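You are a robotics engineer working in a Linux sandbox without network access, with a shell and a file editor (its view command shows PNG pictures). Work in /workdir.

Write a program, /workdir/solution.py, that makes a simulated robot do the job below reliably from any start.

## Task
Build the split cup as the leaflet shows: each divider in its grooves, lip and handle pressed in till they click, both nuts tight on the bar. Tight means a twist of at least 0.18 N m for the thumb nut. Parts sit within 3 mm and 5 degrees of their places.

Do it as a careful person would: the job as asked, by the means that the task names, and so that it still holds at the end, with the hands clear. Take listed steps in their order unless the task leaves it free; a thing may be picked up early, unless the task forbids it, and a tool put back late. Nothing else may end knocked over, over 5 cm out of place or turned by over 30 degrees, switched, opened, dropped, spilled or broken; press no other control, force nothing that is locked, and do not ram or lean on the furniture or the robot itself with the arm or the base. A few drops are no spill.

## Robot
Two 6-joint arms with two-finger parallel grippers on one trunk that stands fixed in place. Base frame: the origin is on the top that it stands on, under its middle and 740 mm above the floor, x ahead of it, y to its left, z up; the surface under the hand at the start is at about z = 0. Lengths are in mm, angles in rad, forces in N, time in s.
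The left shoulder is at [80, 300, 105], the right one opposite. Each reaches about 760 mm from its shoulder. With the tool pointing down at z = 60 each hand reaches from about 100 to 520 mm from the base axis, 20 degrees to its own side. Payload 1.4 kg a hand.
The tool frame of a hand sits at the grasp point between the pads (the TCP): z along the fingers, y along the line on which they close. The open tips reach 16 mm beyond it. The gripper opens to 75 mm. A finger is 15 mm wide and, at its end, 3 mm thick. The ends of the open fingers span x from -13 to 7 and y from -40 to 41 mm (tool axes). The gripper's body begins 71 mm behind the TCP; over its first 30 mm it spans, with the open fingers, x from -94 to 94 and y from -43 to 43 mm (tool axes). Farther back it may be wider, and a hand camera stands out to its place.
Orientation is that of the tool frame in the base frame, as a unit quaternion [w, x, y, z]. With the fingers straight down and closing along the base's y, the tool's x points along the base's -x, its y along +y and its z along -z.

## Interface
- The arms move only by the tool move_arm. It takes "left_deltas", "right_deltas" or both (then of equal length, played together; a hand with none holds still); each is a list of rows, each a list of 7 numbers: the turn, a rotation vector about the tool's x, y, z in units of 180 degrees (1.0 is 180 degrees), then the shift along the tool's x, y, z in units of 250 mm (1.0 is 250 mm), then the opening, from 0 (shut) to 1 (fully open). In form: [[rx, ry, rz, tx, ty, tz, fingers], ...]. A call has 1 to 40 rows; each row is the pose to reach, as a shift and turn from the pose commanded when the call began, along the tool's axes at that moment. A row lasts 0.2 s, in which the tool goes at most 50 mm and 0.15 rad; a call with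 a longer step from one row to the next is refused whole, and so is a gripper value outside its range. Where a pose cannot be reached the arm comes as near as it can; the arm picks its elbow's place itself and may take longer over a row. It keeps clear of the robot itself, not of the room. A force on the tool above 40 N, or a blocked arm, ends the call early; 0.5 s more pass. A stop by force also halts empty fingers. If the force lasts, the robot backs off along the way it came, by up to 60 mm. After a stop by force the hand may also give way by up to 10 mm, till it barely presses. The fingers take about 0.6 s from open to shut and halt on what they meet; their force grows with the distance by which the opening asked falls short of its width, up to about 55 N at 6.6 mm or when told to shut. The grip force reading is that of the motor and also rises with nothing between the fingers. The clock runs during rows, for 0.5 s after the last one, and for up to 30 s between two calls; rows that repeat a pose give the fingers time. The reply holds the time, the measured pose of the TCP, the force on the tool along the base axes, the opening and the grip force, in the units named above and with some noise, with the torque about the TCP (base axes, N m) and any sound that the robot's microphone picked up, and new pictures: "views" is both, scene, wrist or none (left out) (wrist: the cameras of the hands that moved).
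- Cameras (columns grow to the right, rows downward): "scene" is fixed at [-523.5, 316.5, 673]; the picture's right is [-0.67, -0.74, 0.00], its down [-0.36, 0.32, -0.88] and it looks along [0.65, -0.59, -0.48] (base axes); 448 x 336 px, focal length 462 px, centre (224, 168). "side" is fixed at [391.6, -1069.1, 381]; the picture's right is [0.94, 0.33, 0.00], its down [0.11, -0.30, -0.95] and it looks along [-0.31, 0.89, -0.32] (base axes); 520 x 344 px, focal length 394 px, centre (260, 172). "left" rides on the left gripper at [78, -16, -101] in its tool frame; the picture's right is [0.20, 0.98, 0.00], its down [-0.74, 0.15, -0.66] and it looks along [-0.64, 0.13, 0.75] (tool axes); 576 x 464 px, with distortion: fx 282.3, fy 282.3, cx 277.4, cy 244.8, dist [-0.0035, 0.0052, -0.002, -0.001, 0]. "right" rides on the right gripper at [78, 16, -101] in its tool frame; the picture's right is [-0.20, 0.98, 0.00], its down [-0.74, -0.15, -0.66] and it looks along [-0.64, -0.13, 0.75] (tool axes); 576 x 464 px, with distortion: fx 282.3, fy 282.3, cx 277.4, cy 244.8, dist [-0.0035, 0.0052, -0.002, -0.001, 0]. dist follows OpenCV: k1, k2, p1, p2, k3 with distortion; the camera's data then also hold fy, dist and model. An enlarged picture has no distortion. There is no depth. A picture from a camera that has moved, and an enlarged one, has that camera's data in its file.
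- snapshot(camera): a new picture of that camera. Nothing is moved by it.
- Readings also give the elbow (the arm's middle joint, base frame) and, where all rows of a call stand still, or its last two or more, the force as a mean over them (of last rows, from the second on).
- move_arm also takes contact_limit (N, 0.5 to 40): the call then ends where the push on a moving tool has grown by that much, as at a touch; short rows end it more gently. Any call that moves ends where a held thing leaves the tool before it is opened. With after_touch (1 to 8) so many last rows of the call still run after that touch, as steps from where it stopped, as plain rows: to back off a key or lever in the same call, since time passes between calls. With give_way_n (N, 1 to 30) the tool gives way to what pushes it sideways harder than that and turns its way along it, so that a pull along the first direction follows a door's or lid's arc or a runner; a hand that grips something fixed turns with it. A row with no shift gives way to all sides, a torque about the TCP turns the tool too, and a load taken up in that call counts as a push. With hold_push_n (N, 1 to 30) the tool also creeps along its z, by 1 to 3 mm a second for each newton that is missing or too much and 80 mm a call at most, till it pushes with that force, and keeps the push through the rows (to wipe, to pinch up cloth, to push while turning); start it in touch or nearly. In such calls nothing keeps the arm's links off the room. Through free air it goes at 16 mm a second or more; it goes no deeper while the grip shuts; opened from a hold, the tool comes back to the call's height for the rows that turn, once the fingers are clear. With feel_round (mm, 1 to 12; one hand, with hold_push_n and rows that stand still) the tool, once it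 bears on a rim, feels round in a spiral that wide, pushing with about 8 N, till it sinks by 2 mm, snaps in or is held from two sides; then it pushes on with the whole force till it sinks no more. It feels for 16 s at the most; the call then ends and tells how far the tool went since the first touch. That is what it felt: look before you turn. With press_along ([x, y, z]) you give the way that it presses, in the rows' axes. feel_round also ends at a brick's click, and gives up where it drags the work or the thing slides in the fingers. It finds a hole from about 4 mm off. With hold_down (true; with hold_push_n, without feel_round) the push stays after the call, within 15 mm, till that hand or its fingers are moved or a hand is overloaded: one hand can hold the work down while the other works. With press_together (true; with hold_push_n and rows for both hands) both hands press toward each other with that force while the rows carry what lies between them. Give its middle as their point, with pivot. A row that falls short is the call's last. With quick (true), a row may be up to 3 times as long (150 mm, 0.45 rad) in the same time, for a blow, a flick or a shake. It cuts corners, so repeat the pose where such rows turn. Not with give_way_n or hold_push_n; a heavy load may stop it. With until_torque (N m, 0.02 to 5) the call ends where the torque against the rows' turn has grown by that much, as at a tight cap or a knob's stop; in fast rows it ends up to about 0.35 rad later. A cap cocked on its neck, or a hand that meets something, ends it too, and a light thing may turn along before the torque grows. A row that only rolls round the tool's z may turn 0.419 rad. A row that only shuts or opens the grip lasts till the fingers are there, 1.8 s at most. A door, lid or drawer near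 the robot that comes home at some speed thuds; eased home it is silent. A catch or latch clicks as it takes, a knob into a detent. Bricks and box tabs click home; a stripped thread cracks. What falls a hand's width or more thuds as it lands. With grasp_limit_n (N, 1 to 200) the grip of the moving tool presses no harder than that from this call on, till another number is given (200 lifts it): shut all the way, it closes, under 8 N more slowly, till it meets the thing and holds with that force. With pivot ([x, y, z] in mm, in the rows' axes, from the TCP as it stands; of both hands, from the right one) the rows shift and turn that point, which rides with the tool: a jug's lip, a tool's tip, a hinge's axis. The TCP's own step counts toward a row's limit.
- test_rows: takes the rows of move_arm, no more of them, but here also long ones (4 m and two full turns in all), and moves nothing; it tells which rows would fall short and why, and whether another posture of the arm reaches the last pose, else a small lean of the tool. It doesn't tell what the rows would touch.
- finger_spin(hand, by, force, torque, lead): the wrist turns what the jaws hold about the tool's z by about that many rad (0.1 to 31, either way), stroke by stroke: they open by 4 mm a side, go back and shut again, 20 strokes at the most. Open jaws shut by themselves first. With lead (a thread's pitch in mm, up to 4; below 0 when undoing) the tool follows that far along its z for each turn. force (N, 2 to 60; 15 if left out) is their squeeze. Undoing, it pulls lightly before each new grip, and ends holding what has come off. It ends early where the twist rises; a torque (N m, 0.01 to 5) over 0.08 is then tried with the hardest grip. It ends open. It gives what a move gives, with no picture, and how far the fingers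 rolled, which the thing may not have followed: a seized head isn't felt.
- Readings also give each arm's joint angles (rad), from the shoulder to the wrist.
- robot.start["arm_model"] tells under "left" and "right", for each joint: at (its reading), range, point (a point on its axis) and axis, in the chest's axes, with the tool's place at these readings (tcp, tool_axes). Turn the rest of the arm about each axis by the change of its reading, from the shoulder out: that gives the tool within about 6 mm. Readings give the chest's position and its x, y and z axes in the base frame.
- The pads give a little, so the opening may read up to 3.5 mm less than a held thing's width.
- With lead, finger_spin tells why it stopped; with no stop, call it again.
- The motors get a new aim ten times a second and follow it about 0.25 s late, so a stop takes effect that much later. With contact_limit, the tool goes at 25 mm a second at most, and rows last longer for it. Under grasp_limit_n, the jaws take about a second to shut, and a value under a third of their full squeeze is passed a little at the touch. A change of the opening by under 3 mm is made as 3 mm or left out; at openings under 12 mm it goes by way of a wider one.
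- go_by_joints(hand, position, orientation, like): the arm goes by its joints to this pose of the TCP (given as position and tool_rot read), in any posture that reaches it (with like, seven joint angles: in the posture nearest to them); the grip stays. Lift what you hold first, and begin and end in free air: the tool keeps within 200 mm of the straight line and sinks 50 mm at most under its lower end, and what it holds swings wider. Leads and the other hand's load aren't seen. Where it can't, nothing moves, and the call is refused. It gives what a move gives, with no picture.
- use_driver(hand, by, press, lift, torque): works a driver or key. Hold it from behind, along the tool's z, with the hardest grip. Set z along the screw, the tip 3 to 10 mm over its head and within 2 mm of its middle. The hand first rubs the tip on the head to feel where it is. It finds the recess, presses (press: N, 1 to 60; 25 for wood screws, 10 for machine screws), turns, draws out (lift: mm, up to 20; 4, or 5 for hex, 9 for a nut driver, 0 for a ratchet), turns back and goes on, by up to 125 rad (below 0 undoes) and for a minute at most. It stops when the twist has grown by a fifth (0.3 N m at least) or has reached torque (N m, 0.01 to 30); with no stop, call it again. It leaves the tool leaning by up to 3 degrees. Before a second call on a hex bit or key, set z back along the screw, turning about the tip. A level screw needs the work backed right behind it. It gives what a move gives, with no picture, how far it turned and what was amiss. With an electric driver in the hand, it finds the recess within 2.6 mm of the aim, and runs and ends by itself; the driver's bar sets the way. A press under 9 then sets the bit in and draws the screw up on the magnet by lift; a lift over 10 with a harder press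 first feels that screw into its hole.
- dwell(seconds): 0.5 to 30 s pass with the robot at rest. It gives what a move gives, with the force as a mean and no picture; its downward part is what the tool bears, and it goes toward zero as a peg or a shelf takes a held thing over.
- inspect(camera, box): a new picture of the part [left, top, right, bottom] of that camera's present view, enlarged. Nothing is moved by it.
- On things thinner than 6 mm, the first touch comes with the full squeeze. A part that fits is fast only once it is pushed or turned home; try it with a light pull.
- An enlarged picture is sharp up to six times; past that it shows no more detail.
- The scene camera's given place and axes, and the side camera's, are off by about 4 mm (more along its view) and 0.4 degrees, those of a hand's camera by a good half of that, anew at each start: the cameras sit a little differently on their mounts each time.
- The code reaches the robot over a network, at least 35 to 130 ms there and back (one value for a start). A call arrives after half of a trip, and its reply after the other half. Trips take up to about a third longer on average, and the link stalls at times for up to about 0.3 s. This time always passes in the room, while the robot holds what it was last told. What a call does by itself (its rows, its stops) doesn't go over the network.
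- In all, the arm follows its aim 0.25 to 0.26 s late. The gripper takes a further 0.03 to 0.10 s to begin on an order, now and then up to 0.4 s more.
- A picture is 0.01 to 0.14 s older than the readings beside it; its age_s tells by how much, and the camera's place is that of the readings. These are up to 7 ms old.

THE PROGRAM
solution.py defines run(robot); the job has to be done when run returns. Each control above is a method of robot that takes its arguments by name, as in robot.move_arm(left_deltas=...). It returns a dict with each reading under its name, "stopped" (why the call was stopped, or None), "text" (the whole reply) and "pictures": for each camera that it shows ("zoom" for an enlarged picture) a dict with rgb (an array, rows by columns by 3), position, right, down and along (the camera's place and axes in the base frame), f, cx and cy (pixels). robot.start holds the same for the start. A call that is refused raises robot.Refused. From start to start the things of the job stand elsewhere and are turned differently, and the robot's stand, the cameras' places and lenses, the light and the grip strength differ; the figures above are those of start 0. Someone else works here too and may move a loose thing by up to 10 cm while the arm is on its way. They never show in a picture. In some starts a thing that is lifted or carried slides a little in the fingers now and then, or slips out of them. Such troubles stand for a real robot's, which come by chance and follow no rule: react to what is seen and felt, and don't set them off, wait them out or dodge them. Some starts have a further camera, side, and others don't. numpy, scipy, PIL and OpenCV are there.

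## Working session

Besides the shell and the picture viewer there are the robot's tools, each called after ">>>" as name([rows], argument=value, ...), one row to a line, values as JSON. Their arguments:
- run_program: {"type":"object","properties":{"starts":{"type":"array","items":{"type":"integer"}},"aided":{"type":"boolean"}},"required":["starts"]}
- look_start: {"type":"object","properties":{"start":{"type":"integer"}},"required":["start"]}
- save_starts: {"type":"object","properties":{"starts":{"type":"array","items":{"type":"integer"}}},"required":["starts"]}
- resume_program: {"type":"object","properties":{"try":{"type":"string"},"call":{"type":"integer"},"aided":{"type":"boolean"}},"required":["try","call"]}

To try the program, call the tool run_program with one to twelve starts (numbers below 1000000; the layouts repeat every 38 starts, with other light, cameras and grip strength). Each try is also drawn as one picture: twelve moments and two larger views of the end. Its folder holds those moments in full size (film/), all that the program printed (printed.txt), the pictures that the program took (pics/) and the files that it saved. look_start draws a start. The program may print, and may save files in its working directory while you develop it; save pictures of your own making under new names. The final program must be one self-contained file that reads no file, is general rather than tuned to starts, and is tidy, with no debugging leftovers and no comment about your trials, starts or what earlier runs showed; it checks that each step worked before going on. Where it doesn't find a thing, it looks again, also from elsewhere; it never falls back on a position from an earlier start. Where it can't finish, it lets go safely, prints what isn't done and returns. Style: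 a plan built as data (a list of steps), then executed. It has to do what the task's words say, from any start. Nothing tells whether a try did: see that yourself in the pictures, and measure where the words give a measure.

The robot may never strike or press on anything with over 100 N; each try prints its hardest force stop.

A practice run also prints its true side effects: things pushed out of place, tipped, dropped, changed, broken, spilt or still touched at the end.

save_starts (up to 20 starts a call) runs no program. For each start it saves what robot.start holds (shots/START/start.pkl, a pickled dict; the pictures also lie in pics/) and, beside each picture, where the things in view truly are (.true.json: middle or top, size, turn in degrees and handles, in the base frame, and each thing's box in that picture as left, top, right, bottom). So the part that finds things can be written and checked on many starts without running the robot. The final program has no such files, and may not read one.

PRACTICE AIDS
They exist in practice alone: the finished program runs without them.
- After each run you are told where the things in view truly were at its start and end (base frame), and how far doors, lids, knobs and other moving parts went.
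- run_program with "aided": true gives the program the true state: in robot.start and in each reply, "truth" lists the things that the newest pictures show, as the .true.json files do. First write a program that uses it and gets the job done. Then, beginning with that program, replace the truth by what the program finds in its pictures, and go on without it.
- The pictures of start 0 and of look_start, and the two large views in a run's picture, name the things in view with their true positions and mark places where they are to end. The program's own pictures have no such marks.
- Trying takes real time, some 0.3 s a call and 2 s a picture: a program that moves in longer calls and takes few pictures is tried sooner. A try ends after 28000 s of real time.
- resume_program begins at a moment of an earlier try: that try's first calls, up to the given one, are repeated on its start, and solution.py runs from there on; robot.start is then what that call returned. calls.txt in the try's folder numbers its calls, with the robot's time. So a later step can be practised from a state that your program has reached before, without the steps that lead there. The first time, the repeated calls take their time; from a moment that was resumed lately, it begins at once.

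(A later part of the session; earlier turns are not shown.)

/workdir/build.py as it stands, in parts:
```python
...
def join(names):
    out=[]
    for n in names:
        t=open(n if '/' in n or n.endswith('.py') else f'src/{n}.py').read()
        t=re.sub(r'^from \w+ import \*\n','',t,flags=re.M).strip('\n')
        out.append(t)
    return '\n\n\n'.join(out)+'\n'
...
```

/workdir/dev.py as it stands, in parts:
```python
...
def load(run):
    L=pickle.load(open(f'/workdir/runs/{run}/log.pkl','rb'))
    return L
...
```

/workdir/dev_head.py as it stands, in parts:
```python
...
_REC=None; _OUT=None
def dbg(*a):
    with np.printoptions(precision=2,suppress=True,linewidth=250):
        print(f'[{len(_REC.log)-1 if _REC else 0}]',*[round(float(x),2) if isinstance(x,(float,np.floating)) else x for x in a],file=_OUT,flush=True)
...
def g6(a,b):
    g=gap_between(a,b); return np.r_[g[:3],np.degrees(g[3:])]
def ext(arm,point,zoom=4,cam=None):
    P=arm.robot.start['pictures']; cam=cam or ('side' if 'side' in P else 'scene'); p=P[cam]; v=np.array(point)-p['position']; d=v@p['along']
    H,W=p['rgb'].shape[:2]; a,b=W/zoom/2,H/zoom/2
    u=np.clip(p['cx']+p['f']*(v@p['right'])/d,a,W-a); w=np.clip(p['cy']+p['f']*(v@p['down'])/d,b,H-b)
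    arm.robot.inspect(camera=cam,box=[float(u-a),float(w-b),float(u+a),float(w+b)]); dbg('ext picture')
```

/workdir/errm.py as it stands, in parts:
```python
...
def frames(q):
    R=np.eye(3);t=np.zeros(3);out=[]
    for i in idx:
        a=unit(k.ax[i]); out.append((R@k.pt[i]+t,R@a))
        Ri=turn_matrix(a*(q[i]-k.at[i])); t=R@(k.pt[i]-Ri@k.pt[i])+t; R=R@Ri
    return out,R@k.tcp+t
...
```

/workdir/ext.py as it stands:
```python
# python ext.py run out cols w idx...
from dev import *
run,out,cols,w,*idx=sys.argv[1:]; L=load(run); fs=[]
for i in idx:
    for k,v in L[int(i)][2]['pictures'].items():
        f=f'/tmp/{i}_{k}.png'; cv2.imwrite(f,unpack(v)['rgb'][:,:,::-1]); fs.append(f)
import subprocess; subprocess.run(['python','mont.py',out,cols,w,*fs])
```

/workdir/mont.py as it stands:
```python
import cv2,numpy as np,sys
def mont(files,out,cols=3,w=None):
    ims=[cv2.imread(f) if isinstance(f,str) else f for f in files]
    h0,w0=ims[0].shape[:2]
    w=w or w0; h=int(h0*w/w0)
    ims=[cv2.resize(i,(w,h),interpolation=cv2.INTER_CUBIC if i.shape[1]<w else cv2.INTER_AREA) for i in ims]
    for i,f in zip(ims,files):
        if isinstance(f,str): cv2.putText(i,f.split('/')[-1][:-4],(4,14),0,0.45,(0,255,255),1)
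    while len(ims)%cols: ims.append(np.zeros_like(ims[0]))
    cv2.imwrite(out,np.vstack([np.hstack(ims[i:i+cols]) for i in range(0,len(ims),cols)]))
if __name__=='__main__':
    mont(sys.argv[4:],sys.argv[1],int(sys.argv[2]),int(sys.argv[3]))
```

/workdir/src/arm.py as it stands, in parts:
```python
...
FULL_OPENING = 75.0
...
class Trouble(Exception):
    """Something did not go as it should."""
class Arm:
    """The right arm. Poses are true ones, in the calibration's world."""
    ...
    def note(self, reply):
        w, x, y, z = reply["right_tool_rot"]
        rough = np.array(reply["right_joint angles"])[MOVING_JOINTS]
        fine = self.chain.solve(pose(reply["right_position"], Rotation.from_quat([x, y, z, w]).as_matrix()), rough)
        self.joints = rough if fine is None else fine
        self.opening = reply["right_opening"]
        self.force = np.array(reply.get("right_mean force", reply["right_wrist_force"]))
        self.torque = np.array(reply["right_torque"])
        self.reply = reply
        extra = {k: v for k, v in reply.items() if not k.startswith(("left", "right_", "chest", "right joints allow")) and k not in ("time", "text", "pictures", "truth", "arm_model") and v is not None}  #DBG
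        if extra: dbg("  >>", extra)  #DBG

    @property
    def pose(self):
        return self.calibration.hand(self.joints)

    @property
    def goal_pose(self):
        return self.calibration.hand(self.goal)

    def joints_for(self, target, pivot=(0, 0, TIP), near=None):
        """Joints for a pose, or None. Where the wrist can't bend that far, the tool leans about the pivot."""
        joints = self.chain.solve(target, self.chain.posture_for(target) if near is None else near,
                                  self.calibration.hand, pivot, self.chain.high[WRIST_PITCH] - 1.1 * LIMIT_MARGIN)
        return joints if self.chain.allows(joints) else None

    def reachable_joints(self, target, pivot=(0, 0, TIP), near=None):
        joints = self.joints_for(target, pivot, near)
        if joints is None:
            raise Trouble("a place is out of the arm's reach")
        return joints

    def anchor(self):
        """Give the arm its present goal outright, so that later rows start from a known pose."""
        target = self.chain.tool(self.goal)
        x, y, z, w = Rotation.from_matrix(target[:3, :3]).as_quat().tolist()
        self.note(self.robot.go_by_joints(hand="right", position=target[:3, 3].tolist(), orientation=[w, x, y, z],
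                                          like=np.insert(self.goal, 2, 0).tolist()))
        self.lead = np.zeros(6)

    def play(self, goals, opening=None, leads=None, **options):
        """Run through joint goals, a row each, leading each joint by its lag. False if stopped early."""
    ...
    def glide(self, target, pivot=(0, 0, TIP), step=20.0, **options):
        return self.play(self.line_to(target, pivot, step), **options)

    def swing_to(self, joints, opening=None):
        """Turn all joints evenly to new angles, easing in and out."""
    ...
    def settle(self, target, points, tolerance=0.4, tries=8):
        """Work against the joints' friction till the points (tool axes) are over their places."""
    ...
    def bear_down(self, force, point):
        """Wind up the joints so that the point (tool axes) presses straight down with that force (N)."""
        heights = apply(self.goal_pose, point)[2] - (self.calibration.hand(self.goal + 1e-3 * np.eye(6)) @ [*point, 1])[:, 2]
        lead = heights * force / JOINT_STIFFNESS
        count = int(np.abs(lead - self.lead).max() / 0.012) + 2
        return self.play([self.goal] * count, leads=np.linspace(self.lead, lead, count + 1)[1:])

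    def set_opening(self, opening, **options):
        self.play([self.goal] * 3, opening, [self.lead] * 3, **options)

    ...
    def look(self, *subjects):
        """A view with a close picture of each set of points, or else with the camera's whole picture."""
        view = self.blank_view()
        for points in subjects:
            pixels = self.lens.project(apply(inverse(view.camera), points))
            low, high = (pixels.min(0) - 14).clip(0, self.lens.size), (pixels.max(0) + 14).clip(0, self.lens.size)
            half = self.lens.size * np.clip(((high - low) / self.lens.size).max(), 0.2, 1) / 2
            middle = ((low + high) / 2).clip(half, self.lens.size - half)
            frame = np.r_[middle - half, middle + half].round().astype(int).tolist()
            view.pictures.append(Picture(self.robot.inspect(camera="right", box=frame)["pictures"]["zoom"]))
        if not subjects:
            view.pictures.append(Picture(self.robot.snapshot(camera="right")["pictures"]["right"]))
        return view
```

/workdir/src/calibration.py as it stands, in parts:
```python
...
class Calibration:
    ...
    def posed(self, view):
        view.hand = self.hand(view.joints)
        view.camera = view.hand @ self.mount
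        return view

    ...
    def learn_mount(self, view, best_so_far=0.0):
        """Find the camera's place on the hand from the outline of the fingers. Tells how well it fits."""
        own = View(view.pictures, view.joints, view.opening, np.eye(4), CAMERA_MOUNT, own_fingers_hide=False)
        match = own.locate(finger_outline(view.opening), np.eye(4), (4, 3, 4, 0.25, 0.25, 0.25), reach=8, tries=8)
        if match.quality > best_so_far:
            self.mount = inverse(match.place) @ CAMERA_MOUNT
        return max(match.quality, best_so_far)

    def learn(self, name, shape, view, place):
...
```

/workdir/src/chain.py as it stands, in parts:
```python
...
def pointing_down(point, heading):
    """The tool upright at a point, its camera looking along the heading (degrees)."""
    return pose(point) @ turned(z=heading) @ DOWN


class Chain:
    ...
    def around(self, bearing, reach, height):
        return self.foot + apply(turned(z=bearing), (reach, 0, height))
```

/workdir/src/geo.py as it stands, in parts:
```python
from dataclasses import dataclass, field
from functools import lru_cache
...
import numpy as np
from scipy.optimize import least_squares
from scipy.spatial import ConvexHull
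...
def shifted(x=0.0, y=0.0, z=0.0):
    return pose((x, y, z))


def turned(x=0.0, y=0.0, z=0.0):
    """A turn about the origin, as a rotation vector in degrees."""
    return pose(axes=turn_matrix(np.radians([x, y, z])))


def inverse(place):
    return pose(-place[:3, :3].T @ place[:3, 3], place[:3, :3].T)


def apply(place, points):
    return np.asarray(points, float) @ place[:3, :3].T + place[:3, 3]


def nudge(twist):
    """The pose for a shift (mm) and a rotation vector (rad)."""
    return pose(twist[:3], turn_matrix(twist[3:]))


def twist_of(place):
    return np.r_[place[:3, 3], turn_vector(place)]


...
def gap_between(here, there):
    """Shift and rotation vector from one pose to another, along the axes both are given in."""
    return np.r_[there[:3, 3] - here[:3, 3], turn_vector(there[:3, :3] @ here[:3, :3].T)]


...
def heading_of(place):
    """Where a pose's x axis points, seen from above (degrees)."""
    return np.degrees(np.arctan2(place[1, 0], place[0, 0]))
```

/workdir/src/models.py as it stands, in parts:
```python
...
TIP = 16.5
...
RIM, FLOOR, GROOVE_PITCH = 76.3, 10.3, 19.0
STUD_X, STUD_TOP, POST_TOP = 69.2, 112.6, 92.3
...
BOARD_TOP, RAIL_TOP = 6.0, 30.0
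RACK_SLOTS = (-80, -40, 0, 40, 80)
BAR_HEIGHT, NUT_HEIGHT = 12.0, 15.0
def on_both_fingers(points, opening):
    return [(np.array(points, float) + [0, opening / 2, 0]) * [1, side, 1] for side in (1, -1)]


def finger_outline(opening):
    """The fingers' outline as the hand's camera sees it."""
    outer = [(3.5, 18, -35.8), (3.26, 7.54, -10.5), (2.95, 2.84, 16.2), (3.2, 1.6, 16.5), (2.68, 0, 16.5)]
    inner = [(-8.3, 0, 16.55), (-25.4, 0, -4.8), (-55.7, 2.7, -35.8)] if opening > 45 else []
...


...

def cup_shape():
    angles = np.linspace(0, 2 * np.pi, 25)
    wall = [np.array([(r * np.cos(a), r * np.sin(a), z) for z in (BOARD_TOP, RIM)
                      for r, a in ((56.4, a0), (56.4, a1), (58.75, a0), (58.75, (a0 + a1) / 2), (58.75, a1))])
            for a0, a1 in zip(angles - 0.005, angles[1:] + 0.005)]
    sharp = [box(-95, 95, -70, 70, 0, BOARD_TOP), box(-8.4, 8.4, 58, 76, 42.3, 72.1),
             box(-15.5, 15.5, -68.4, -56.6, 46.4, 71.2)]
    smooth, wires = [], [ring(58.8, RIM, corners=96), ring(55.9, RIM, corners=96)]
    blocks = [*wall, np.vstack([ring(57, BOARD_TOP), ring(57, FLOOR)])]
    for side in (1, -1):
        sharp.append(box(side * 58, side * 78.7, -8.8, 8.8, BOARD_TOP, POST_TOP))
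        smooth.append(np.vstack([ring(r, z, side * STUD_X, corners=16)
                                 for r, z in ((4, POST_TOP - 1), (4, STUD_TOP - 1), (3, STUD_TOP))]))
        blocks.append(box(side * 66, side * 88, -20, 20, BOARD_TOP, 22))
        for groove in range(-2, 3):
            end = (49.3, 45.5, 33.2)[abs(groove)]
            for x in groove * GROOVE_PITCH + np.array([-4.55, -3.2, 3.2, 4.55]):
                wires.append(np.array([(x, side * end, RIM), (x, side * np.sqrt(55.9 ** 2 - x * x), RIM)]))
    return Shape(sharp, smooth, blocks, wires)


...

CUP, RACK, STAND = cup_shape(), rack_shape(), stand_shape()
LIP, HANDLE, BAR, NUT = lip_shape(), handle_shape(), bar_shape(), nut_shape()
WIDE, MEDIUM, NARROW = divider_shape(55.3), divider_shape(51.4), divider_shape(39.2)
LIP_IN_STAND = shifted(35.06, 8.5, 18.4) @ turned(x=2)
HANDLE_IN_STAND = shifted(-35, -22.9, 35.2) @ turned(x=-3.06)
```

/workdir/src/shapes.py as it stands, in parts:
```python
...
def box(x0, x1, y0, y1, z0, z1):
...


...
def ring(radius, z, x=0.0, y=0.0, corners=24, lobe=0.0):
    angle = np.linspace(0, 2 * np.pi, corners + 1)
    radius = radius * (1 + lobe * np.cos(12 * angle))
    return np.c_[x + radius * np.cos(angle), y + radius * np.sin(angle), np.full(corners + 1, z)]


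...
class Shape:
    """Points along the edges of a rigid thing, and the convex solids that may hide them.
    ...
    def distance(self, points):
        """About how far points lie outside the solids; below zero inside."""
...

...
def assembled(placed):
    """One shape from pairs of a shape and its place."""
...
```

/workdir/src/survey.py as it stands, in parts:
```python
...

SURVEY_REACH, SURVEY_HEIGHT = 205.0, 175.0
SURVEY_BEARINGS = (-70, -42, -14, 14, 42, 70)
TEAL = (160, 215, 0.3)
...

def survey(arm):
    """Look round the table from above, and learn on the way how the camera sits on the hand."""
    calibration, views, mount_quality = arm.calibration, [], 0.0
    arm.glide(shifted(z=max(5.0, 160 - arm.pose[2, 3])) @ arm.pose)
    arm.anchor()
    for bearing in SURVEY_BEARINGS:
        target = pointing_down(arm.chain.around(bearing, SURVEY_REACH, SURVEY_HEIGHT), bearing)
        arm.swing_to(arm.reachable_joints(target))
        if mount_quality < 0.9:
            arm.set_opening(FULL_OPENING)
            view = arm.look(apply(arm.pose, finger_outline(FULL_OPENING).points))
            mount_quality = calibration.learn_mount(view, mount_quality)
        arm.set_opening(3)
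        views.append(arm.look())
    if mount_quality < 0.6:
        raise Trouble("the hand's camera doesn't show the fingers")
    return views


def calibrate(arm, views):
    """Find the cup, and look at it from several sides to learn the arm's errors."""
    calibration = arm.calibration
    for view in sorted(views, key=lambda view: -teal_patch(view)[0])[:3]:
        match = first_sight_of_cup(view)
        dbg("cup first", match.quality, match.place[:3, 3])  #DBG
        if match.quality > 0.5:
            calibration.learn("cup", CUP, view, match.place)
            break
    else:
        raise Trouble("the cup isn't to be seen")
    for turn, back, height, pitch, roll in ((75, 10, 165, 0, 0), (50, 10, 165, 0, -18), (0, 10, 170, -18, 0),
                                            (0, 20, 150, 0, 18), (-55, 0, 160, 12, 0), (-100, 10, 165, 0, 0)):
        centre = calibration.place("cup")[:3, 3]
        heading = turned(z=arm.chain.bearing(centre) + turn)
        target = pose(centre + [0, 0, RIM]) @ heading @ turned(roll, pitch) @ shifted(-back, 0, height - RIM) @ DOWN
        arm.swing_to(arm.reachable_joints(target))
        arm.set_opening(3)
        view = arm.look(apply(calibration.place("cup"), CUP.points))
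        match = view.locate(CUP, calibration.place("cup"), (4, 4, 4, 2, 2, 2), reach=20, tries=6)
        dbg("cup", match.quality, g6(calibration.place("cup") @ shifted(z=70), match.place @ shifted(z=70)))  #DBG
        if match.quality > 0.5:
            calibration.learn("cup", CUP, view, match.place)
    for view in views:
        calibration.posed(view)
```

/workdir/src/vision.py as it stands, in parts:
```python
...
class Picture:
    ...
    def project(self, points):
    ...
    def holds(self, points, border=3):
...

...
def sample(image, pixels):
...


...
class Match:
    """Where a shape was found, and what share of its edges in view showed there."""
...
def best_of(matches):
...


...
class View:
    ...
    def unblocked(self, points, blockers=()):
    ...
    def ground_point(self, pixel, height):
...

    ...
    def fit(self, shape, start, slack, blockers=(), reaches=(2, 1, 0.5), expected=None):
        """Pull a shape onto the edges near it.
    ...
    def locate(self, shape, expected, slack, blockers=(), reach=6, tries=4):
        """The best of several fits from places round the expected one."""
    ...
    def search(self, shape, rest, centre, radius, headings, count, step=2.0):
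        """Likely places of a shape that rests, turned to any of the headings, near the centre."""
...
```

```bash
cd /workdir && cat > src/parts.py <<'E'
from survey import *

# ---------------------------------------------------------------- the parts, and how each is handled


@dataclass(eq=False)
class Kind:
    """A kind of part. Poses and points are in the part's own axes."""
    name: str
    shape: Shape
    home: str          # what holds it to begin with
    turns: tuple       # turns about its z (degrees) that leave it looking the same
    holds: list        # poses in which the hand may take it
    width: float       # of what lies between the fingers
    opening: float     # of the fingers while they come and go
    feet: list         # points that go in first
    travel: float      # from the first touch down to its seat
    play: tuple        # how far it may lie from where it is thought to rest (mm, degrees)


@dataclass(eq=False)
class Part:
    """A part, and its pose in the axes of what holds it: a fixture, the table or the hand."""
    kind: Kind
    holder: str
    rest: np.ndarray


def pinch(y, z, lean=0):
    """The hand closing along x with its tips at (0, y, z), leaning toward its camera (degrees)."""
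    return shifted(0, y, z) @ turned(x=lean) @ pointing_down((0, 0, TIP), 90)


def divider_kind(name, shape):
    end = shape.corners[:, 1].max()
    return Kind(f"{name} divider", shape, "rack", (0, 180), [pinch(-7, 50)], 2.3, 14, [(0, end, 0), (0, -end, 0)],
                RIM - FLOOR, (1, 2, 1, 0.7, 1.5, 0.7))


WIDE_DIVIDER, MEDIUM_DIVIDER = divider_kind("wide", WIDE), divider_kind("medium", MEDIUM)
NARROW_DIVIDER = divider_kind("narrow", NARROW)
DIVIDERS = (WIDE_DIVIDER, MEDIUM_DIVIDER, MEDIUM_DIVIDER, NARROW_DIVIDER, NARROW_DIVIDER)
POURING_LIP = Kind("lip", LIP, "stand", (0,), [pinch(-3, 28, lean) for lean in (15, 35)], 40.5, 52,
                   [(10, 0, 0), (-10, 0, 0)], 21, (1, 1, 1, 2, 1, 1))
CUP_HANDLE = Kind("handle", HANDLE, "stand", (0,), [pinch(1, 24, lean) for lean in (12, 35)], 15.3, 27,
                  [(4, 0, 0), (-4, 0, 0)], 25, (1, 1, 1, 2, 1, 1))
CLAMP_BAR = Kind("bar", BAR, "table", (0, 180), [pinch(-9, 1.5)], 21.7, 36, [(0, STUD_X, 0), (0, -STUD_X, 0)],
                 STUD_TOP - POST_TOP, (3, 3, 1.5, 0.7, 0.7, 3))
THUMB_NUT = Kind("nut", NUT, "table", tuple(range(0, 360, 30)), [pinch(-3, 1.5)], 28.7, 42, [(0, 0, 0)],
                 STUD_TOP - POST_TOP - BAR_HEIGHT, (3, 3, 1.5, 0.7, 0.7, 8))
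FIXTURES = {"cup": CUP, "rack": RACK, "stand": STAND}
E
cat > src/bench.py <<'E'
from parts import *

# ---------------------------------------------------------------- knowing what stands where

CARRY_HEIGHT = 140.0
SEEN = 0.6


def levelled(place):
    return shifted(*place[:2, 3]) @ turned(z=heading_of(place))


def likely_places(views, shape, headings, centre=None):
    """Where on the table the views may show a shape, the likeliest place first."""
    matches, places = [], []
    for view in views:
        middle, radius = (view.ground_point(view.pictures[0].centre, 0), 330) if centre is None else (centre, 130)
        for guess in view.search(shape, np.eye(4), middle, radius, headings, 3):
            match = view.locate(shape, guess.place, (3, 3, 1.5, 0.7, 0.7, headings.step), reach=0, tries=1)
            matches.append(Match(match.place, match.quality * guess.quality))
    for match in sorted(matches, key=lambda match: -match.quality):
        if all(np.linalg.norm((match.place - place)[:2, 3]) > 12 for place in places):
            places.append(match.place)
    return places


class Bench:
    """The fixtures and parts found so far, each where it was last seen."""

    def __init__(self, arm):
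        self.arm = arm
        self.views = []
        self.frames = {"table": np.eye(4)}
        self.parts = []

    def frame(self, holder):
        return self.arm.pose if holder == "hand" else self.frames[holder]

    def place(self, part):
        return self.frame(part.holder) @ part.rest

    def hand_over(self, part, holder, place=None):
        part.rest, part.holder = inverse(self.frame(holder)) @ (self.place(part) if place is None else place), holder

    @property
    def held(self):
        return next((part for part in self.parts if part.holder == "hand"), None)

    def things(self, without=None):
        fixtures = [(shape, self.frames[name]) for name, shape in FIXTURES.items() if name in self.frames and name != without]
        return fixtures + [(part.kind.shape, self.place(part)) for part in self.parts if part is not without]

    # ---- getting about

    def lowest_point(self):
        """The lowest point of the hand or of what it holds, in the tool's axes."""
        return self.held.rest[:3, 3] if self.held else np.array([0, 0, TIP])

    def aloft(self, target):
        """A pose straight over the target, from which the hand and its load pass over everything."""
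        points = np.array([(0, 0, TIP), *(apply(self.held.rest, self.held.kind.shape.corners) if self.held else ())])
        return shifted(z=max(0.0, CARRY_HEIGHT - apply(target, points)[:, 2].min())) @ target

    def rise(self):
        self.arm.glide(self.aloft(self.arm.goal_pose), self.lowest_point(), 12)

    def travel(self, target, opening=None):
        """Go up, across and down to a pose."""
        self.rise()
        self.arm.swing_to(self.arm.reachable_joints(self.aloft(target), self.lowest_point()), opening)
        if not self.arm.glide(target, self.lowest_point(), 12):
            raise Trouble("the hand met something on its way down")

    # ---- looking

    def sight_fixture(self, view, name, learn=False):
        calibration, shape = self.arm.calibration, FIXTURES[name]
        match = view.locate(shape, calibration.place(name), (2, 2, 2, 0.6, 0.6, 0.6), self.things(name))
        dbg("  fixture", name, match.quality, g6(self.frames[name] @ pose(shape.middle), match.place @ pose(shape.middle)))  #DBG
        if match.quality < 0.45:
            raise Trouble(f"the {name} isn't where it was")
        seen = inverse(view.camera) @ match.place
        if learn:
            calibration.learn(name, shape, view, match.place)
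        self.frames[name] = calibration.posed(view).camera @ seen

    def sight_resting(self, view, part, reach=5):
        """Whether the view shows the part about where it was thought to rest."""
        match = view.locate(part.kind.shape, self.place(part), part.kind.play, self.things(part), reach)
        dbg("  resting", part.kind.name, match.quality, g6(self.place(part), match.place))  #DBG
        if match.quality > SEEN:
            self.hand_over(part, part.holder, match.place)
        return match.quality > SEEN

    def sight_held(self, view, part):
        """Whether the view shows the part between the fingers, where it may have slid."""
        shape, expected, blockers = part.kind.shape, self.place(part), self.things(part)
        match = view.locate(shape, expected, (0.3, 0.7, 0.7, 0.7, 0.3, 0.3), blockers, reach=0, tries=1)
        slid = best_of(view.fit(shape, expected @ shifted(0, y, z), (0.12, 8, 12, 8, 0.12, 0.12), blockers,
                                (4, 2.5, 1.5, 1, 0.5, 0.3), expected) for y in (-8, 0, 8) for z in (7, 0, -7, -14, -21))
        dbg("  held", part.kind.name, match.quality, t6(expected, match.place), "slid", slid.quality, t6(expected, slid.place))  #DBG
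        if slid.quality > match.quality + 0.06:
            match = slid
        if match.quality > SEEN:
            self.hand_over(part, "hand", match.place)
        return match.quality > SEEN

    def look_over(self, point):
        """A whole picture from high above a point, with the shut fingers beyond it."""
        heading = self.arm.chain.bearing(point)
        self.travel(pointing_down((*point[:2], SURVEY_HEIGHT), heading) @ shifted(45), 3)
        self.arm.set_opening(3)
        self.views.append(self.arm.look())
        return self.views[-1]

    def find(self, name, shape, headings):
        """A close view of a shape that rests on the table, and its place. Looks round anew if need be."""
        for ring in (None, *SURVEY_RINGS):
            if ring:
                self.rise()
                self.views = look_round(self.arm, *ring)
            for rough in likely_places(self.views, shape, headings)[:2]:
                sightings = []
                for place in likely_places([self.look_over(rough[:3, 3])], shape, headings, rough[:3, 3])[:3]:
                    view = self.arm.look(apply(place, shape.points))
                    match = view.locate(shape, place, (3, 3, 2, 0.7, 0.7, headings.step))
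                    dbg("  find", name, match.quality, match.place[:3, 3], heading_of(match.place))  #DBG
                    sightings.append((match.quality, view, match.place))
                quality, view, place = max(sightings, key=lambda sighting: sighting[0], default=(0, None, None))
                if quality > 0.5:
                    return view, place
        raise Trouble(f"the {name} isn't to be seen")

    def find_fixture(self, name, contents, headings):
        view, place = self.find(name, assembled([(FIXTURES[name], np.eye(4)), *contents]), headings)
        seen = inverse(view.camera) @ place
        self.arm.calibration.learn(name, FIXTURES[name], view, place)
        self.frames[name] = self.arm.calibration.posed(view).camera @ seen
        return view

    def find_loose(self, kind):
        span, step = 360 // len(kind.turns), 2 if len(kind.turns) <= 2 else 10
        self.parts.append(Part(kind, "table", self.find(kind.name, kind.shape, range(0, span, step))[1]))
        return self.parts[-1]

    # ---- room for the hand

    def seen_bare(self, spots):
        """Which spots on the table some view shows to be bare."""
        bare = np.zeros(len(spots), bool)
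        for view in self.views:
            picture, seen = view.pictures[0], apply(inverse(view.camera), spots)
            table = np.median(picture.rgb[:picture.size[1] // 2:4, ::4], axis=(0, 1))
            shade = sample(picture.rgb, picture.project(seen)[None])[0] / table
            plain = (np.ptp(shade, axis=1) < 0.2 * shade.mean(1)) & (shade.mean(1) > 0.45)
            bare |= plain & picture.holds(seen) & view.unblocked(spots)
        return bare

    def crowding(self, hand, part):
        """How much the hand, about to take a part, is hemmed in by known things and unknown ones."""
        points = apply(hand, hand_outline(part.kind.opening))
        spots = points * [1, 1, 0]
        known = np.min([shape.distance(apply(inverse(place), spots + [0, 0, 3])) for shape, place in self.things()], axis=0) < 12
        unknown = ~known & ~self.seen_bare(spots) & (points[:, 2] < 125)
        room = np.min([shape.distance(apply(inverse(place), points))
                       for shape, place in [*self.things(part), (TRUNK, np.eye(4))]], axis=0)
        return unknown.sum() + (4 - room).clip(0, 4).sum()
E
cat > src/job.py <<'E'
from bench import *

# ---------------------------------------------------------------- taking stock


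def find_cup(bench):
    bench.views = survey(bench.arm)
    calibrate(bench.arm, bench.views)
    bench.frames["cup"] = bench.arm.calibration.place("cup")


def find_dividers(bench):
    slots = [shifted(x, 0, BOARD_TOP) for x in RACK_SLOTS]
    view = bench.find_fixture("rack", [(NARROW, slot) for slot in slots], range(0, 180, 3))
    rack, evidence = bench.frames["rack"], np.zeros((5, 5))
    for i, slot in enumerate(slots):
        blockers = [(RACK, rack)] + [(NARROW, rack @ other) for other in slots if other is not slot]
        for j, kind in enumerate(DIVIDERS):
            match = view.locate(kind.shape, rack @ slot, kind.play, blockers, reach=3)
            evidence[i, j] = (match.quality - 0.4) * match.length
    dbg(evidence[:, ::2].T)  #DBG
    bench.parts += [Part(DIVIDERS[j], "rack", slots[i]) for i, j in zip(*linear_sum_assignment(evidence, maximize=True))]


def find_lip_and_handle(bench):
    bench.find_fixture("stand", [(LIP, LIP_IN_STAND), (HANDLE, HANDLE_IN_STAND)], range(0, 360, 4))
    bench.parts += [Part(POURING_LIP, "stand", LIP_IN_STAND), Part(CUP_HANDLE, "stand", HANDLE_IN_STAND)]


# ---------------------------------------------------------------- taking a part


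def awkwardness(arm, target):
    """How ill a pose suits the arm: a wrist that is rolled far, or can't bend far enough."""
    joints = arm.joints_for(target)
    if joints is None:
        return np.inf
    lean = np.linalg.norm(gap_between(arm.calibration.hand(joints), target)[3:])
    return (joints[5] / 1.6) ** 4 + np.degrees(lean)


def facing(bench, part, place, hold):
    """Of the turns of a place that are all the same to the part, the one that suits the arm best."""
    return min((place @ turned(z=turn) for turn in part.kind.turns),
               key=lambda choice: awkwardness(bench.arm, bench.frames["cup"] @ choice @ hold))


def choose_hold(bench, part):
    choices = []
    for turn in part.kind.turns:
        for rank, hold in enumerate(part.kind.holds):
            hand = bench.place(part) @ turned(z=turn) @ hold
            choices.append((rank + awkwardness(bench.arm, hand) + bench.crowding(hand, part), turn, hold))
    cost, turn, hold = min(choices, key=lambda choice: choice[0])
    dbg("  holds", np.array([choice[0] for choice in choices]), "heading", heading_of(bench.place(part) @ turned(z=turn + 90)))  #DBG
    if not np.isfinite(cost):
        raise Trouble(f"the {part.kind.name} is out of reach")
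    part.rest = part.rest @ turned(z=turn)
    return hold


def look_at(bench, part, fixture, learn=False):
    """Bring the places of a part and of the fixture at it up to date. Tells whether the part was seen."""
    subjects = [apply(bench.place(part), part.kind.shape.points)]
    if fixture in FIXTURES:
        subjects.append(apply(bench.frames[fixture], FIXTURES[fixture].points))
    view = bench.arm.look(*subjects)
    wide = replace(view, pictures=view.pictures[::-1])
    if part.holder == "hand" and not bench.sight_held(view, part):
        return False
    if fixture in FIXTURES:
        bench.sight_fixture(wide, fixture, learn)
    return part.holder == "hand" or bench.sight_resting(bench.arm.calibration.posed(view), part)


def take(bench, part):
    arm, kind = bench.arm, part.kind
    hold = choose_hold(bench, part)
    depth = kind.shape.corners[:, 2].max() - apply(hold, (0, 0, TIP))[2]
    bench.travel(shifted(z=depth + 14) @ bench.place(part) @ hold, kind.opening)
    arm.set_opening(kind.opening)
    if not look_at(bench, part, part.holder, learn=True):
        raise Trouble(f"the {kind.name} isn't where it was")
    target = bench.place(part) @ hold
    arm.settle(shifted(z=depth + 6) @ target, (0, 0, TIP), 1)
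    if not arm.glide(target, step=5) or arm.settle(target, (0, 0, TIP), 0.6) > 2:
        raise Trouble(f"the fingers don't get round the {kind.name}")
    arm.set_opening(0)
    dbg("  grip", arm.opening, g6(target, arm.pose))  #DBG
    if abs(arm.opening - kind.width) > 1.8:
        raise Trouble(f"the fingers missed the {kind.name}")
    # The pads centre the part between them and square it up.
    offset = twist_of(inverse(arm.pose) @ target) * [1, 0, 1, 0, 1, 0]
    part.holder, part.rest = "hand", nudge(offset) @ inverse(hold)
    if not look_at(bench, part, None):
        raise Trouble(f"the {kind.name} isn't between the fingers")
    arm.glide(shifted(z=32) @ target, bench.lowest_point(), 6)


# ---------------------------------------------------------------- putting a part in


def hand_for(bench, part, seat, height, aside=(0, 0)):
    """The pose of the hand that holds the part that high over its seat."""
    return bench.frames["cup"] @ seat @ shifted(*aside, height) @ inverse(part.rest)


def off_seat(bench, part, seat):
    """The part's shift (mm) and turn (degrees) from its seat."""
    twist = twist_of(inverse(bench.frames["cup"] @ seat) @ bench.place(part))
    return twist[:3], np.degrees(twist[3:])


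def check_held(bench, part, learn=False):
    if not look_at(bench, part, "cup", learn):
        raise Trouble(f"the {part.kind.name} isn't between the fingers")


def line_up(bench, part, seat, aside):
    """Bring the part's feet just over what takes them, and look till they are seen there."""
    for height in (part.kind.travel + 6, *[part.kind.travel + 2.5] * 3):
        bench.arm.settle(hand_for(bench, part, seat, height, aside), apply(part.rest, part.kind.feet), 0.45)
        check_held(bench, part)
        wanted = apply(bench.frames["cup"] @ seat @ shifted(*aside, height), part.kind.feet)
        miss = np.linalg.norm((apply(bench.place(part), part.kind.feet) - wanted)[:, :2], axis=1).max()
        dbg("  lined up", miss, *off_seat(bench, part, seat))  #DBG
        if miss < 0.8 and height < part.kind.travel + 3:
            return


def lead_in(bench, part, seat, depth):
    """Carry the part to its seat and lower it that deep into it, trying again a little aside where it catches."""
    arm, kind = bench.arm, part.kind
    bench.travel(hand_for(bench, part, seat, kind.travel + 20))
    arm.set_opening(0)
    check_held(bench, part, learn=True)
    for aside in ((0, 0), (0, 0), (0, 1), (0, -1), (1, 0), (-1, 0), (0, 2), (0, -2)):
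        line_up(bench, part, seat, aside)
        arm.glide(hand_for(bench, part, seat, kind.travel - depth, aside), bench.lowest_point(), 2)
        dbg("  entered", *off_seat(bench, part, seat), arm.force)  #DBG
        if off_seat(bench, part, seat)[0][2] < kind.travel - depth + 3.5:
            return
    raise Trouble(f"the {kind.name} doesn't go in")


def let_go(bench, part, seat):
    """Open the fingers, go up, and see that the part sits in its seat."""
    arm = bench.arm
    arm.set_opening(part.kind.width + 7)
    part.holder, part.rest = "cup", seat
    arm.glide(shifted(z=50) @ arm.goal_pose, step=8)
    arm.set_opening(part.kind.opening)
    seen = look_at(bench, part, "cup")
    shift, turn = off_seat(bench, part, seat)
    dbg("  SEATED", part.kind.name, seen, shift, turn)  #DBG
    if not seen or np.abs(shift).max() > 2.5 or np.abs(turn).max() > 4:
        raise Trouble(f"the {part.kind.name} isn't in its place")


def pick(bench, kind):
    part = next((part for part in bench.parts if part.kind is kind and part.holder != "cup"), None) or bench.find_loose(kind)
    take(bench, part)
    return part


def slide_in(bench, kind, seat):
    part = pick(bench, kind)
    seat = facing(bench, part, seat, inverse(part.rest))
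    lead_in(bench, part, seat, 9)
    bench.arm.glide(hand_for(bench, part, seat, 0), bench.lowest_point(), 4)
    dbg("  down", *off_seat(bench, part, seat), bench.arm.force)  #DBG
    for force in (5, 10, 15):
        bench.arm.bear_down(force, bench.lowest_point())
        dbg("  pressed", force, *off_seat(bench, part, seat), bench.arm.force)  #DBG
        if off_seat(bench, part, seat)[0][2] < 1.5:
            break
    bench.arm.bear_down(1, bench.lowest_point())
    let_go(bench, part, seat)


def click_in(bench, kind, seat):
    arm, part = bench.arm, pick(bench, kind)
    lead_in(bench, part, seat, 9)
    arm.sounds.clear()
    arm.glide(hand_for(bench, part, seat, 0), bench.lowest_point(), 3)
    dbg("  down", *off_seat(bench, part, seat), arm.force)  #DBG
    for force in (8, 14, 20, 26, 32):
        arm.bear_down(force, bench.lowest_point())
        dbg("  pressed", force, *off_seat(bench, part, seat), arm.force)  #DBG
        arm.bear_down(2, bench.lowest_point())
        dbg("  eased", force, *off_seat(bench, part, seat), arm.force)  #DBG
        if arm.heard("snap", "click"):
            break
    let_go(bench, part, seat)
E
python - <<'E'
p='/workdir/src/geo.py'; t=open(p).read()
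t=t.replace("import dataclass, field","import dataclass, replace").replace("import least_squares","import least_squares, linear_sum_assignment")
open(p,'w').write(t)
p='/workdir/src/models.py'; t=open(p).read()
t=t.replace('''def cup_shape():''','''def hand_outline(opening):
    """Points on the outside of the fingers and under the gripper's body and camera."""
    levels = [(TIP, -8.5, 3), (3, -20, 5), (-10.5, -31, 7.6), (-36, -56, 18)]
    fingers = [point for z, back, thick in levels for point in ((3, thick, z), (back / 2, 0.8 * thick, z), (back, 3, z))]
    body = [(x, y, -68) for x in np.linspace(-97, 97, 13) for y in (-50, -36, 0, 36, 50)]
    return np.vstack([*on_both_fingers(fingers, opening), body])


def cup_shape():''')
t=t.replace("CUP, RACK, STAND =","TRUNK = Shape(blocks=[np.vstack([ring(30, 0), ring(30, 600)])])\nCUP, RACK, STAND =")
open(p,'w').write(t)
p='/workdir/src/shapes.py'; t=open(p).read()
t=t.replace("(1 + lobe * np.cos(12 * angle))","(1 - lobe * np.cos(12 * angle))")
open(p,'w').write(t)
p='/workdir/src/arm.py'; t=open(p).read()
t=t.replace('''        self.reply = reply
''','''        self.sounds.append(reply.get("heard") or "")
        self.reply = reply  #DBG
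''')
t=t.replace('''    @property
    def pose(self):''','''    def heard(self, *words):
        return any(word in sound for word in words for sound in self.sounds)

    @property
    def pose(self):''')
t=t.replace('''            pixels = self.lens.project(apply(inverse(view.camera), points))
''','''            pixels = self.lens.project(apply(inverse(view.camera), points))
''')
open(p,'w').write(t)
p='/workdir/src/survey.py'; t=open(p).read()
t=t.replace("SURVEY_REACH, SURVEY_HEIGHT = 205.0, 175.0\n","SURVEY_HEIGHT = 175.0\nSURVEY_RINGS = ((205, 0), (170, 90), (320, 0))  # reach, and the camera's heading off the arm's own\n")
a=t.index("def survey(arm)"); b=t.index("def calibrate")
t=t[:a]+'''def look_round(arm, reach, turn):
    views = []
    for bearing in SURVEY_BEARINGS:
        arm.swing_to(arm.reachable_joints(pointing_down(arm.chain.around(bearing, reach, SURVEY_HEIGHT), bearing + turn)), 3)
        arm.set_opening(3)
        views.append(arm.look())
    return views


def survey(arm):
    """Learn how the camera sits on the hand, and look round the table from above."""
    arm.glide(shifted(z=max(5.0, 160 - arm.pose[2, 3])) @ arm.pose)
    arm.anchor()
    quality = 0.0
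    for bearing in SURVEY_BEARINGS:
        arm.swing_to(arm.reachable_joints(pointing_down(arm.chain.around(bearing, SURVEY_RINGS[0][0], SURVEY_HEIGHT), bearing)))
        arm.set_opening(FULL_OPENING)
        quality = arm.calibration.learn_mount(arm.look(apply(arm.pose, finger_outline(FULL_OPENING).points)), quality)
        dbg("mount", quality)  #DBG
        if quality > 0.9:
            break
    if quality < 0.6:
        raise Trouble("the hand's camera doesn't show the fingers")
    return look_round(arm, *SURVEY_RINGS[0])


'''+t[b:]
open(p,'w').write(t)
E
cat >> dev_head.py <<'E'
def t6(a,b): return twist_of(inverse(a)@b)*[1,1,1,57.3,57.3,57.3]
E
cat > exp/nut0.py <<'E'
def run(robot):
    arm=Arm(robot); bench=Bench(arm); find_cup(bench); find_lip_and_handle(bench); find_dividers(bench)
    for kind,g in zip(DIVIDERS,(0,1,-1,2,-2)): slide_in(bench,kind,shifted(g*GROOVE_PITCH,0,FLOOR))
    click_in(bench,POURING_LIP,shifted(0,-63.9,50.2)); click_in(bench,CUP_HANDLE,shifted(0,66.8,47))
    slide_in(bench,CLAMP_BAR,shifted(z=POST_TOP)@turned(z=90))
    part=pick(bench,THUMB_NUT); seat=shifted(STUD_X,0,POST_TOP+BAR_HEIGHT); cup=bench.frames['cup']
    seat=seat@turned(z=arm.chain.bearing((cup@seat)[:3,3])+112-90-heading_of(cup))
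    lead_in(bench,part,seat,3); check_held(bench,part); dbg('on',*off_seat(bench,part,seat)); ext(arm,bench.place(part)[:3,3],10)
    hold=inverse(part.rest); foot=bench.lowest_point()
    for stroke in range(13):
        h=off_seat(bench,part,seat)[0][2]; base=bench.frames['cup']@seat
        def arc(a0,a1,z0,z1,step):
            n=int(abs(a1-a0)/step)+1; q=[arm.goal]
            for a,z in zip(np.linspace(a0,a1,n+1)[1:],np.linspace(z0,z1,n+1)[1:]): q.append(arm.reachable_joints(base@shifted(z=z)@turned(z=a)@hold,foot,q[-1]))
            return q[1:]
        a=0
        for k in range(4):
            ok=arm.play(arc(a,a-60,h-3,h-3,6 if h>1.5 else 2),until_torque=.3); a-=60
            dbg('turn',stroke,a,ok,t6(base@turned(z=a),arm.pose@inverse(hold)),'lag',(arm.goal+arm.lead-arm.joints)*1000,arm.force,arm.torque)
            if not ok: break
        if not ok:
            for l in (.01,.02,.03,.04,.05,.06,.08,.1,.12,.15,.2):
                arm.play([arm.goal]*2,leads=[np.r_[0,0,0,0,0,l]]*2); dbg('twist',l,(arm.joints-arm.goal)*1000,arm.torque,arm.opening)
            arm.play([arm.goal]*2,leads=[np.r_[0,0,0,0,0,.1],np.zeros(6)])
        arm.set_opening(40); bench.hand_over(part,'cup')
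        if not ok: break
        arm.play(arc(a,0,h,h-.8,6)); arm.set_opening(40); part.rest=seat@shifted(z=h-.8)
        seen=look_at(bench,part,'cup'); dbg('nut',seen,*off_seat(bench,part,seat),[t for t in _REC.log[-1][2].get('truth',[]) if 'nut' in t['name'] and t['centre'][2]>50])
        if stroke in(0,3): ext(arm,bench.place(part)[:3,3],10)
        if not seen: return
        arm.settle(bench.place(part)@hold,foot,.7); arm.set_opening(0); dbg('grip',arm.opening)
    bench.rise(); ext(arm,bench.place(part)[:3,3],10)
E
echo "geo chain shapes models vision calibration arm survey parts bench job" > LIB; python build.py $(cat LIB) exp/nut0.py
```

```text
(no output)
```

>>> run_program(starts=[1], aided=true)

```text
start 1: the program ran to its end; ended at 292 s after 228 calls; force stops 0; side effects: none; picture: runs/012_start1/film.png
truly, at the start (base frame, mm): narrow divider middle [254.0, -425.0, 47.0], turned -90.0 degrees; medium divider middle [374.0, -425.0, 47.0], turned -90.0 degrees; wide divider middle [336.0, -425.0, 47.0], turned -90.0 degrees; medium divider middle [216.0, -425.0, 47.0], turned -90.0 degrees; narrow divider middle [294.0, -425.0, 47.0], turned -90.0 degrees; clamp bar middle [273.0, -68.0, 6.0], turned -98.0 degrees; thumb nut middle [230.0, -545.0, 8.0], turned -63.0 degrees; thumb nut middle [159.0, -443.0, 8.0], turned -104.0 degrees; cup handle middle [231.0, 50.0, 42.0], turned -90.0 degrees; pouring lip middle [301.0, 48.0, 39.0], turned -90.0 degrees; scraper middle [278.0, -630.0, 61.0], turned -90.0 degrees; scraper middle [338.0, -630.0, 61.0], turned -90.0 degrees; beaker middle [253.0, -730.0, 45.0], turned -90.0 degrees; flat stick middle [235.0, 505.0, 109.0], turned 180.0 degrees; drip glass middle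 [218.0, 505.0, 50.0], turned -90.0 degrees; paddle middle [363.0, -730.0, 83.0], turned -90.0 degrees
truly, at the end (base frame, mm): narrow divider middle [254.0, -425.0, 47.0], turned -90.0 degrees; medium divider middle [374.0, -425.0, 47.0], turned -90.0 degrees; wide divider middle [336.0, -425.0, 47.0], turned -90.0 degrees; medium divider middle [295.0, -203.0, 51.0], turned 90.0 degrees; narrow divider middle [294.0, -425.0, 47.0], turned -90.0 degrees; clamp bar middle [273.0, -68.0, 6.0], turned -98.0 degrees; thumb nut middle [230.0, -545.0, 8.0], turned -63.0 degrees; thumb nut middle [159.0, -443.0, 8.0], turned -104.0 degrees; cup handle middle [231.0, 50.0, 42.0], turned -90.0 degrees; pouring lip middle [301.0, 48.0, 39.0], turned -90.0 degrees; scraper middle [278.0, -630.0, 61.0], turned -90.0 degrees; split cup middle [295.0, -196.0, 59.0], turned -90.0 degrees; flat stick middle [235.0, 505.0, 109.0], turned 180.0 degrees; scraper middle [338.0, -630.0, 61.0], turned -90.0 degrees; drip glass middle [218.0, 505.0, 50.0], turned -90.0 degrees; spout cap middle [153.0, 435.0, 11.0], turned -90.0 degrees
Traceback (most recent call last):
  File "solution.py", line 1409, in run
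    try: _run(_REC)
         ~~~~^^^^^^
  File "solution.py", line 1354, in run
    for kind,g in zip(DIVIDERS,(0,1,-1,2,-2)): slide_in(bench,kind,shifted(g*GROOVE_PITCH,0,FLOOR))
                                               ~~~~~~~~^^^^^^^^^^^^^^^^^^^^^^^^^^^^^^^^^^^^^^^^^^^^
  File "solution.py", line 1322, in slide_in
    part = pick(bench, kind)
  File "solution.py", line 1317, in pick
    take(bench, part)
    ~~~~^^^^^^^^^^^^^
  File "solution.py", line 1238, in take
    raise Trouble(f"the {kind.name} isn't where it was")
<run_path>.Trouble: the medium divider isn't where it was

cpu 40 calls 229 pictures 82
```

```bash
cd /workdir && cut -c1-200 runs/012_start1/debug.txt | grep -v settle | head -150
```

```text
[5] mount 0.96
[23] cup first 0.75 [ 276.77 -190.14    1.22]
[26] cup 0.87 [ 8.4   0.62 -0.01  1.14  0.52 -0.19]
[29] cup 0.87 [ 2.19  0.02  0.1  -0.18  0.13  0.07]
[32] cup 0.85 [ 1.06 -0.59  0.02  0.09  0.09 -0.21]
[35] cup 0.84 [-0.04  0.74  0.87  0.15  0.19 -0.13]
[38] cup 0.9 [ 0.01 -0.81 -0.27  0.22 -0.    0.04]
[41] cup 0.91 [-1.3  -1.3  -0.54  0.02  0.05  0.17]
[47]   find stand 0.89 [284.03  52.83   0.15] -0.09
[48]   find stand 0.31 [303.87  52.99  -0.43] 179.52
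[49]   find stand 0.25 [314.5   52.79   0.26] -179.93
[55]   find rack 0.45 [ 311.52 -425.12   -1.23] -0.63
[56]   find rack 0.38 [ 270.94 -424.28    3.08] -0.59
[57]   find rack 0.2 [ 311.42 -411.8     1.7 ] 4.59
[63]   find rack 0.44 [ 312.06 -425.05   -1.55] -0.45
[64]   find rack 0.19 [ 310.97 -403.08    1.7 ] 4.76
[65]   find rack 0.2 [ 277.89 -419.47   -1.58] 174.33
[90]   find rack 0.45 [ 311.39 -424.83   -1.52] -0.58
[91]   find rack 0.36 [ 270.87 -423.9     2.67] -0.43
[92]   find rack 0.21 [ 310.32 -406.55    1.52] 2.4
[98]   find rack 0.45 [ 312.22 -424.82   -1.78] -0.38
[99]   find rack 0.25 [ 310.24 -408.68    1.56] 1.24
[100]   find rack 0.3 [ 271.17 -423.74    2.37] -0.39
[126]   find rack 0.38 [ 270.81 -424.45    2.86] -0.63
[127]   find rack 0.44 [ 311.4  -425.35   -1.36] -0.59
[128]   find rack 0.21 [ 310.7  -411.46    1.98] 4.08
[134]   find rack 0.28 [ 310.84 -424.13    1.41] 1.2
[135]   find rack 0.19 [ 311.44 -402.51    1.7 ] 5.07
[136]   find rack 0.31 [ 271.34 -423.69    2.44] -0.47
[161]   find rack 0.47 [ 311.78 -424.42   -2.17] -0.4
[162]   find rack 0.57 [ 272.09 -424.05   -1.21] -0.37
[163]   find rack 0.31 [ 311.84 -410.56    0.66] 178.25
[163] [[ -0.    96.24  13.68  16.49 111.02]
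 [ -0.    25.54  17.92  22.71  49.96]
 [ -0.    91.86 138.62 148.16   9.32]]
[163]   holds [ inf 0.05] heading -90.35
[169]   fixture rack 0.63 [ 0.4  -1.4   1.56 -0.11  1.22 -0.05]
[169]   resting wide divider 0.82 [-0.04 -2.87  0.44  0.19  1.39 -0.18]
[174]   grip 1.7 [-0.26  0.05 -0.35 -0.06  0.15 -0.02]
[175]   held wide divider 0.83 [-0.07  0.45  0.24  0.    0.03 -0.06] slid 0.84 [-0.06  0.58  0.22  0.08  0.01 -0.03]
[183]   held wide divider 0.86 [-0.1  -0.11  0.29 -0.05  0.02  0.01] slid 0.96 [-0.1  -0.14  0.33 -0.06  0.01 -0.  ]
[183]   fixture cup 0.88 [-0.25 -0.29 -0.06  0.03 -0.02  0.01]
[189]   held wide divider 0.85 [-0.06  0.04  0.5   0.13 -0.01  0.02] slid 0.95 [-0.08  0.03  0.64  0.16 -0.01  0.01]
[189]   fixture cup 0.88 [-0.1  -0.51 -0.09 -0.06  0.05  0.06]
[189]   lined up 0.84 [ 0.19  0.8  72.42] [0.15 0.05 0.08]
[200]   held wide divider 0.86 [-0.02 -0.08  0.36  0.01 -0.03  0.01] slid 0.96 [-0.04 -0.12  0.56  0.03 -0.04  0.  ]
[200]   fixture cup 0.88 [-0.16  1.22 -0.22 -0.01 -0.03  0.15]
[200]   lined up 1.72 [-0.62 -1.49 69.16] [-0.03 -0.04 -0.24]
[210]   held wide divider 0.87 [-0.04  0.01  0.25  0.07 -0.01  0.01] slid 0.96 [-0.06 -0.03  0.48  0.09 -0.02  0.  ]
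[210]   fixture cup 0.88 [-0.1   0.44  0.09  0.19 -0.01  0.05]
[210]   lined up 0.53 [ 0.37  0.33 68.51] [ 0.1  -0.12 -0.04]
[211]   entered [ 0.3   0.18 57.87] [-0.05 -0.12 -0.05] [0.7 0.  1.2]
[212]   down [-0.45 -0.1   2.38] [-0.2   0.03 -0.05] [1.1 0.9 3.2]
[213]   pressed 5 [-0.9   0.37  2.26] [-0.04  0.2  -0.2 ] [1.1 0.6 6.6]
[214]   pressed 10 [-1.39  0.33  2.36] [ 0.03  0.28 -0.04] [ 1.5  1.  11.6]
[215]   pressed 15 [-1.58  0.25  2.22] [-0.05  0.36 -0.04] [ 0.2  0.5 16.3]
[221]   fixture cup 0.89 [-0.03 -1.5   0.12 -0.21  0.06 -0.22]
[221]   resting wide divider 0.8 [-0.6  -2.16  0.36  0.35  0.21  0.16]
[221]   SEATED wide divider True [-0.59 -2.17  0.36] [0.35 0.21 0.16]
[221]   holds [ inf 0.03] heading -90.35
[228]   fixture rack 0.62 [ 0.45 -0.15  0.24 -0.12 -0.2  -0.01]
[228]   resting medium divider 0.23 [ 1.82 -0.71 -0.12  0.07  2.28  0.07]
```

```bash
cd /workdir && cat > t_surv.py <<'E'
from dev import *
import builtins; builtins.dbg=lambda *a:None
from bench import *
cals=pickle.load(open('cals.pkl','rb'))
FR=Shape(RACK.pieces[0],blocks=[box(x-2.5,x+2.5,-56,56,6,72) for x in RACK_SLOTS]+[box(x-3,x+3,-16,16,6,88) for x in RACK_SLOTS])
for st,cal in cals.items():
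    ch,V,L=views(f'008_start{st}'); K=sorted(V); t=time.time()
    S=[cal.posed(V[k]) for k in K[2:] if V[k].pictures[0].distortion is not None][:6]
    for name,sh,hs in [('rack',FR,range(0,180,3))]:
        R=[]
        for v in S:
            for m in v.search(sh,np.eye(4),v.ground_point((288,230),0),330,hs,3):
                f=v.locate(sh,m.place,(3,3,1.5,.7,.7,8 if name=='nut' else 3),reach=0,tries=1)
                R.append((f.quality,m.quality,*(inverse(cal.place('cup'))@f.place)[:2,3].round(),round(heading_of(f.place))))
        R.sort(key=lambda r:-r[0]*r[1]); U=[]
        for r in R:
            if all(np.hypot(r[2]-u[2],r[3]-u[3])>12 for u in U): U.append(r)
        print(st,cal.spots['cup'],'  ',name,' | '.join('%.2f %.2f %d %d %d'%u for u in U[:3]),round(time.time()-t,1))
E
python t_surv.py; python ext.py 012_start1 pics/a.png 3 520 46 54 55 168 175 183
```

```text
0 [ 322.09 -205.38   -0.61]    rack 0.76 0.40 2 -226 -1 | 0.51 0.39 42 -226 0 | 0.31 0.36 44 -213 8 2.5
1 [ 311.89 -198.54   -0.37]    rack 0.77 0.44 1 -225 0 | 0.45 0.45 33 -224 0 | 0.40 0.39 48 -221 -1 2.3
2 [ 289.55 -196.08    0.12]    rack 0.79 0.39 1 -224 -180 | 0.54 0.39 -39 -225 1 | 0.35 0.36 45 -222 0 2.2
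4 [ 292.39 -198.58    0.08]    rack 0.83 0.41 0 -224 0 | 0.57 0.42 -39 -225 0 | 0.35 0.37 46 -221 0 2.3
6 [ 303.45 -197.37   -0.17]    rack 0.79 0.43 0 -225 0 | 0.55 0.44 -39 -225 0 | 0.29 0.40 68 -224 0 2.3
8 [ 290.85 -200.27   -0.16]    rack 0.81 0.41 1 -224 0 | 0.59 0.39 -39 -222 0 | 0.28 0.37 -15 -224 0 2.2
11 [ 287.86 -199.73   -0.31]    rack 0.77 0.46 0 -225 0 | 0.58 0.41 -40 -222 0 | 0.27 0.47 27 -222 0 2.2
16 [ 277.76 -198.86    0.74]    rack 0.73 0.43 1 -224 1 | 0.62 0.38 41 -225 1 | 0.48 0.42 -39 -225 1 2.3
21 [ 288.36 -213.55   45.26]    rack 0.78 0.43 1 -224 45 | 0.56 0.37 -39 -225 45 | 0.41 0.27 43 -223 43 2.3
26 [ 292.99 -199.19    0.1 ]    rack 0.77 0.44 0 -224 0 | 0.51 0.42 -39 -224 0 | 0.34 0.39 45 -223 1 2.2
27 [ 294.77 -200.29   -0.37]    rack 0.73 0.44 2 -222 0 | 0.48 0.43 -39 -224 0 | 0.32 0.40 46 -222 2 2.2
30 [ 278.88 -199.88   -0.29]    rack 0.80 0.45 2 -225 0 | 0.61 0.41 -39 -222 0 | 0.31 0.45 25 -222 0 2.2
```

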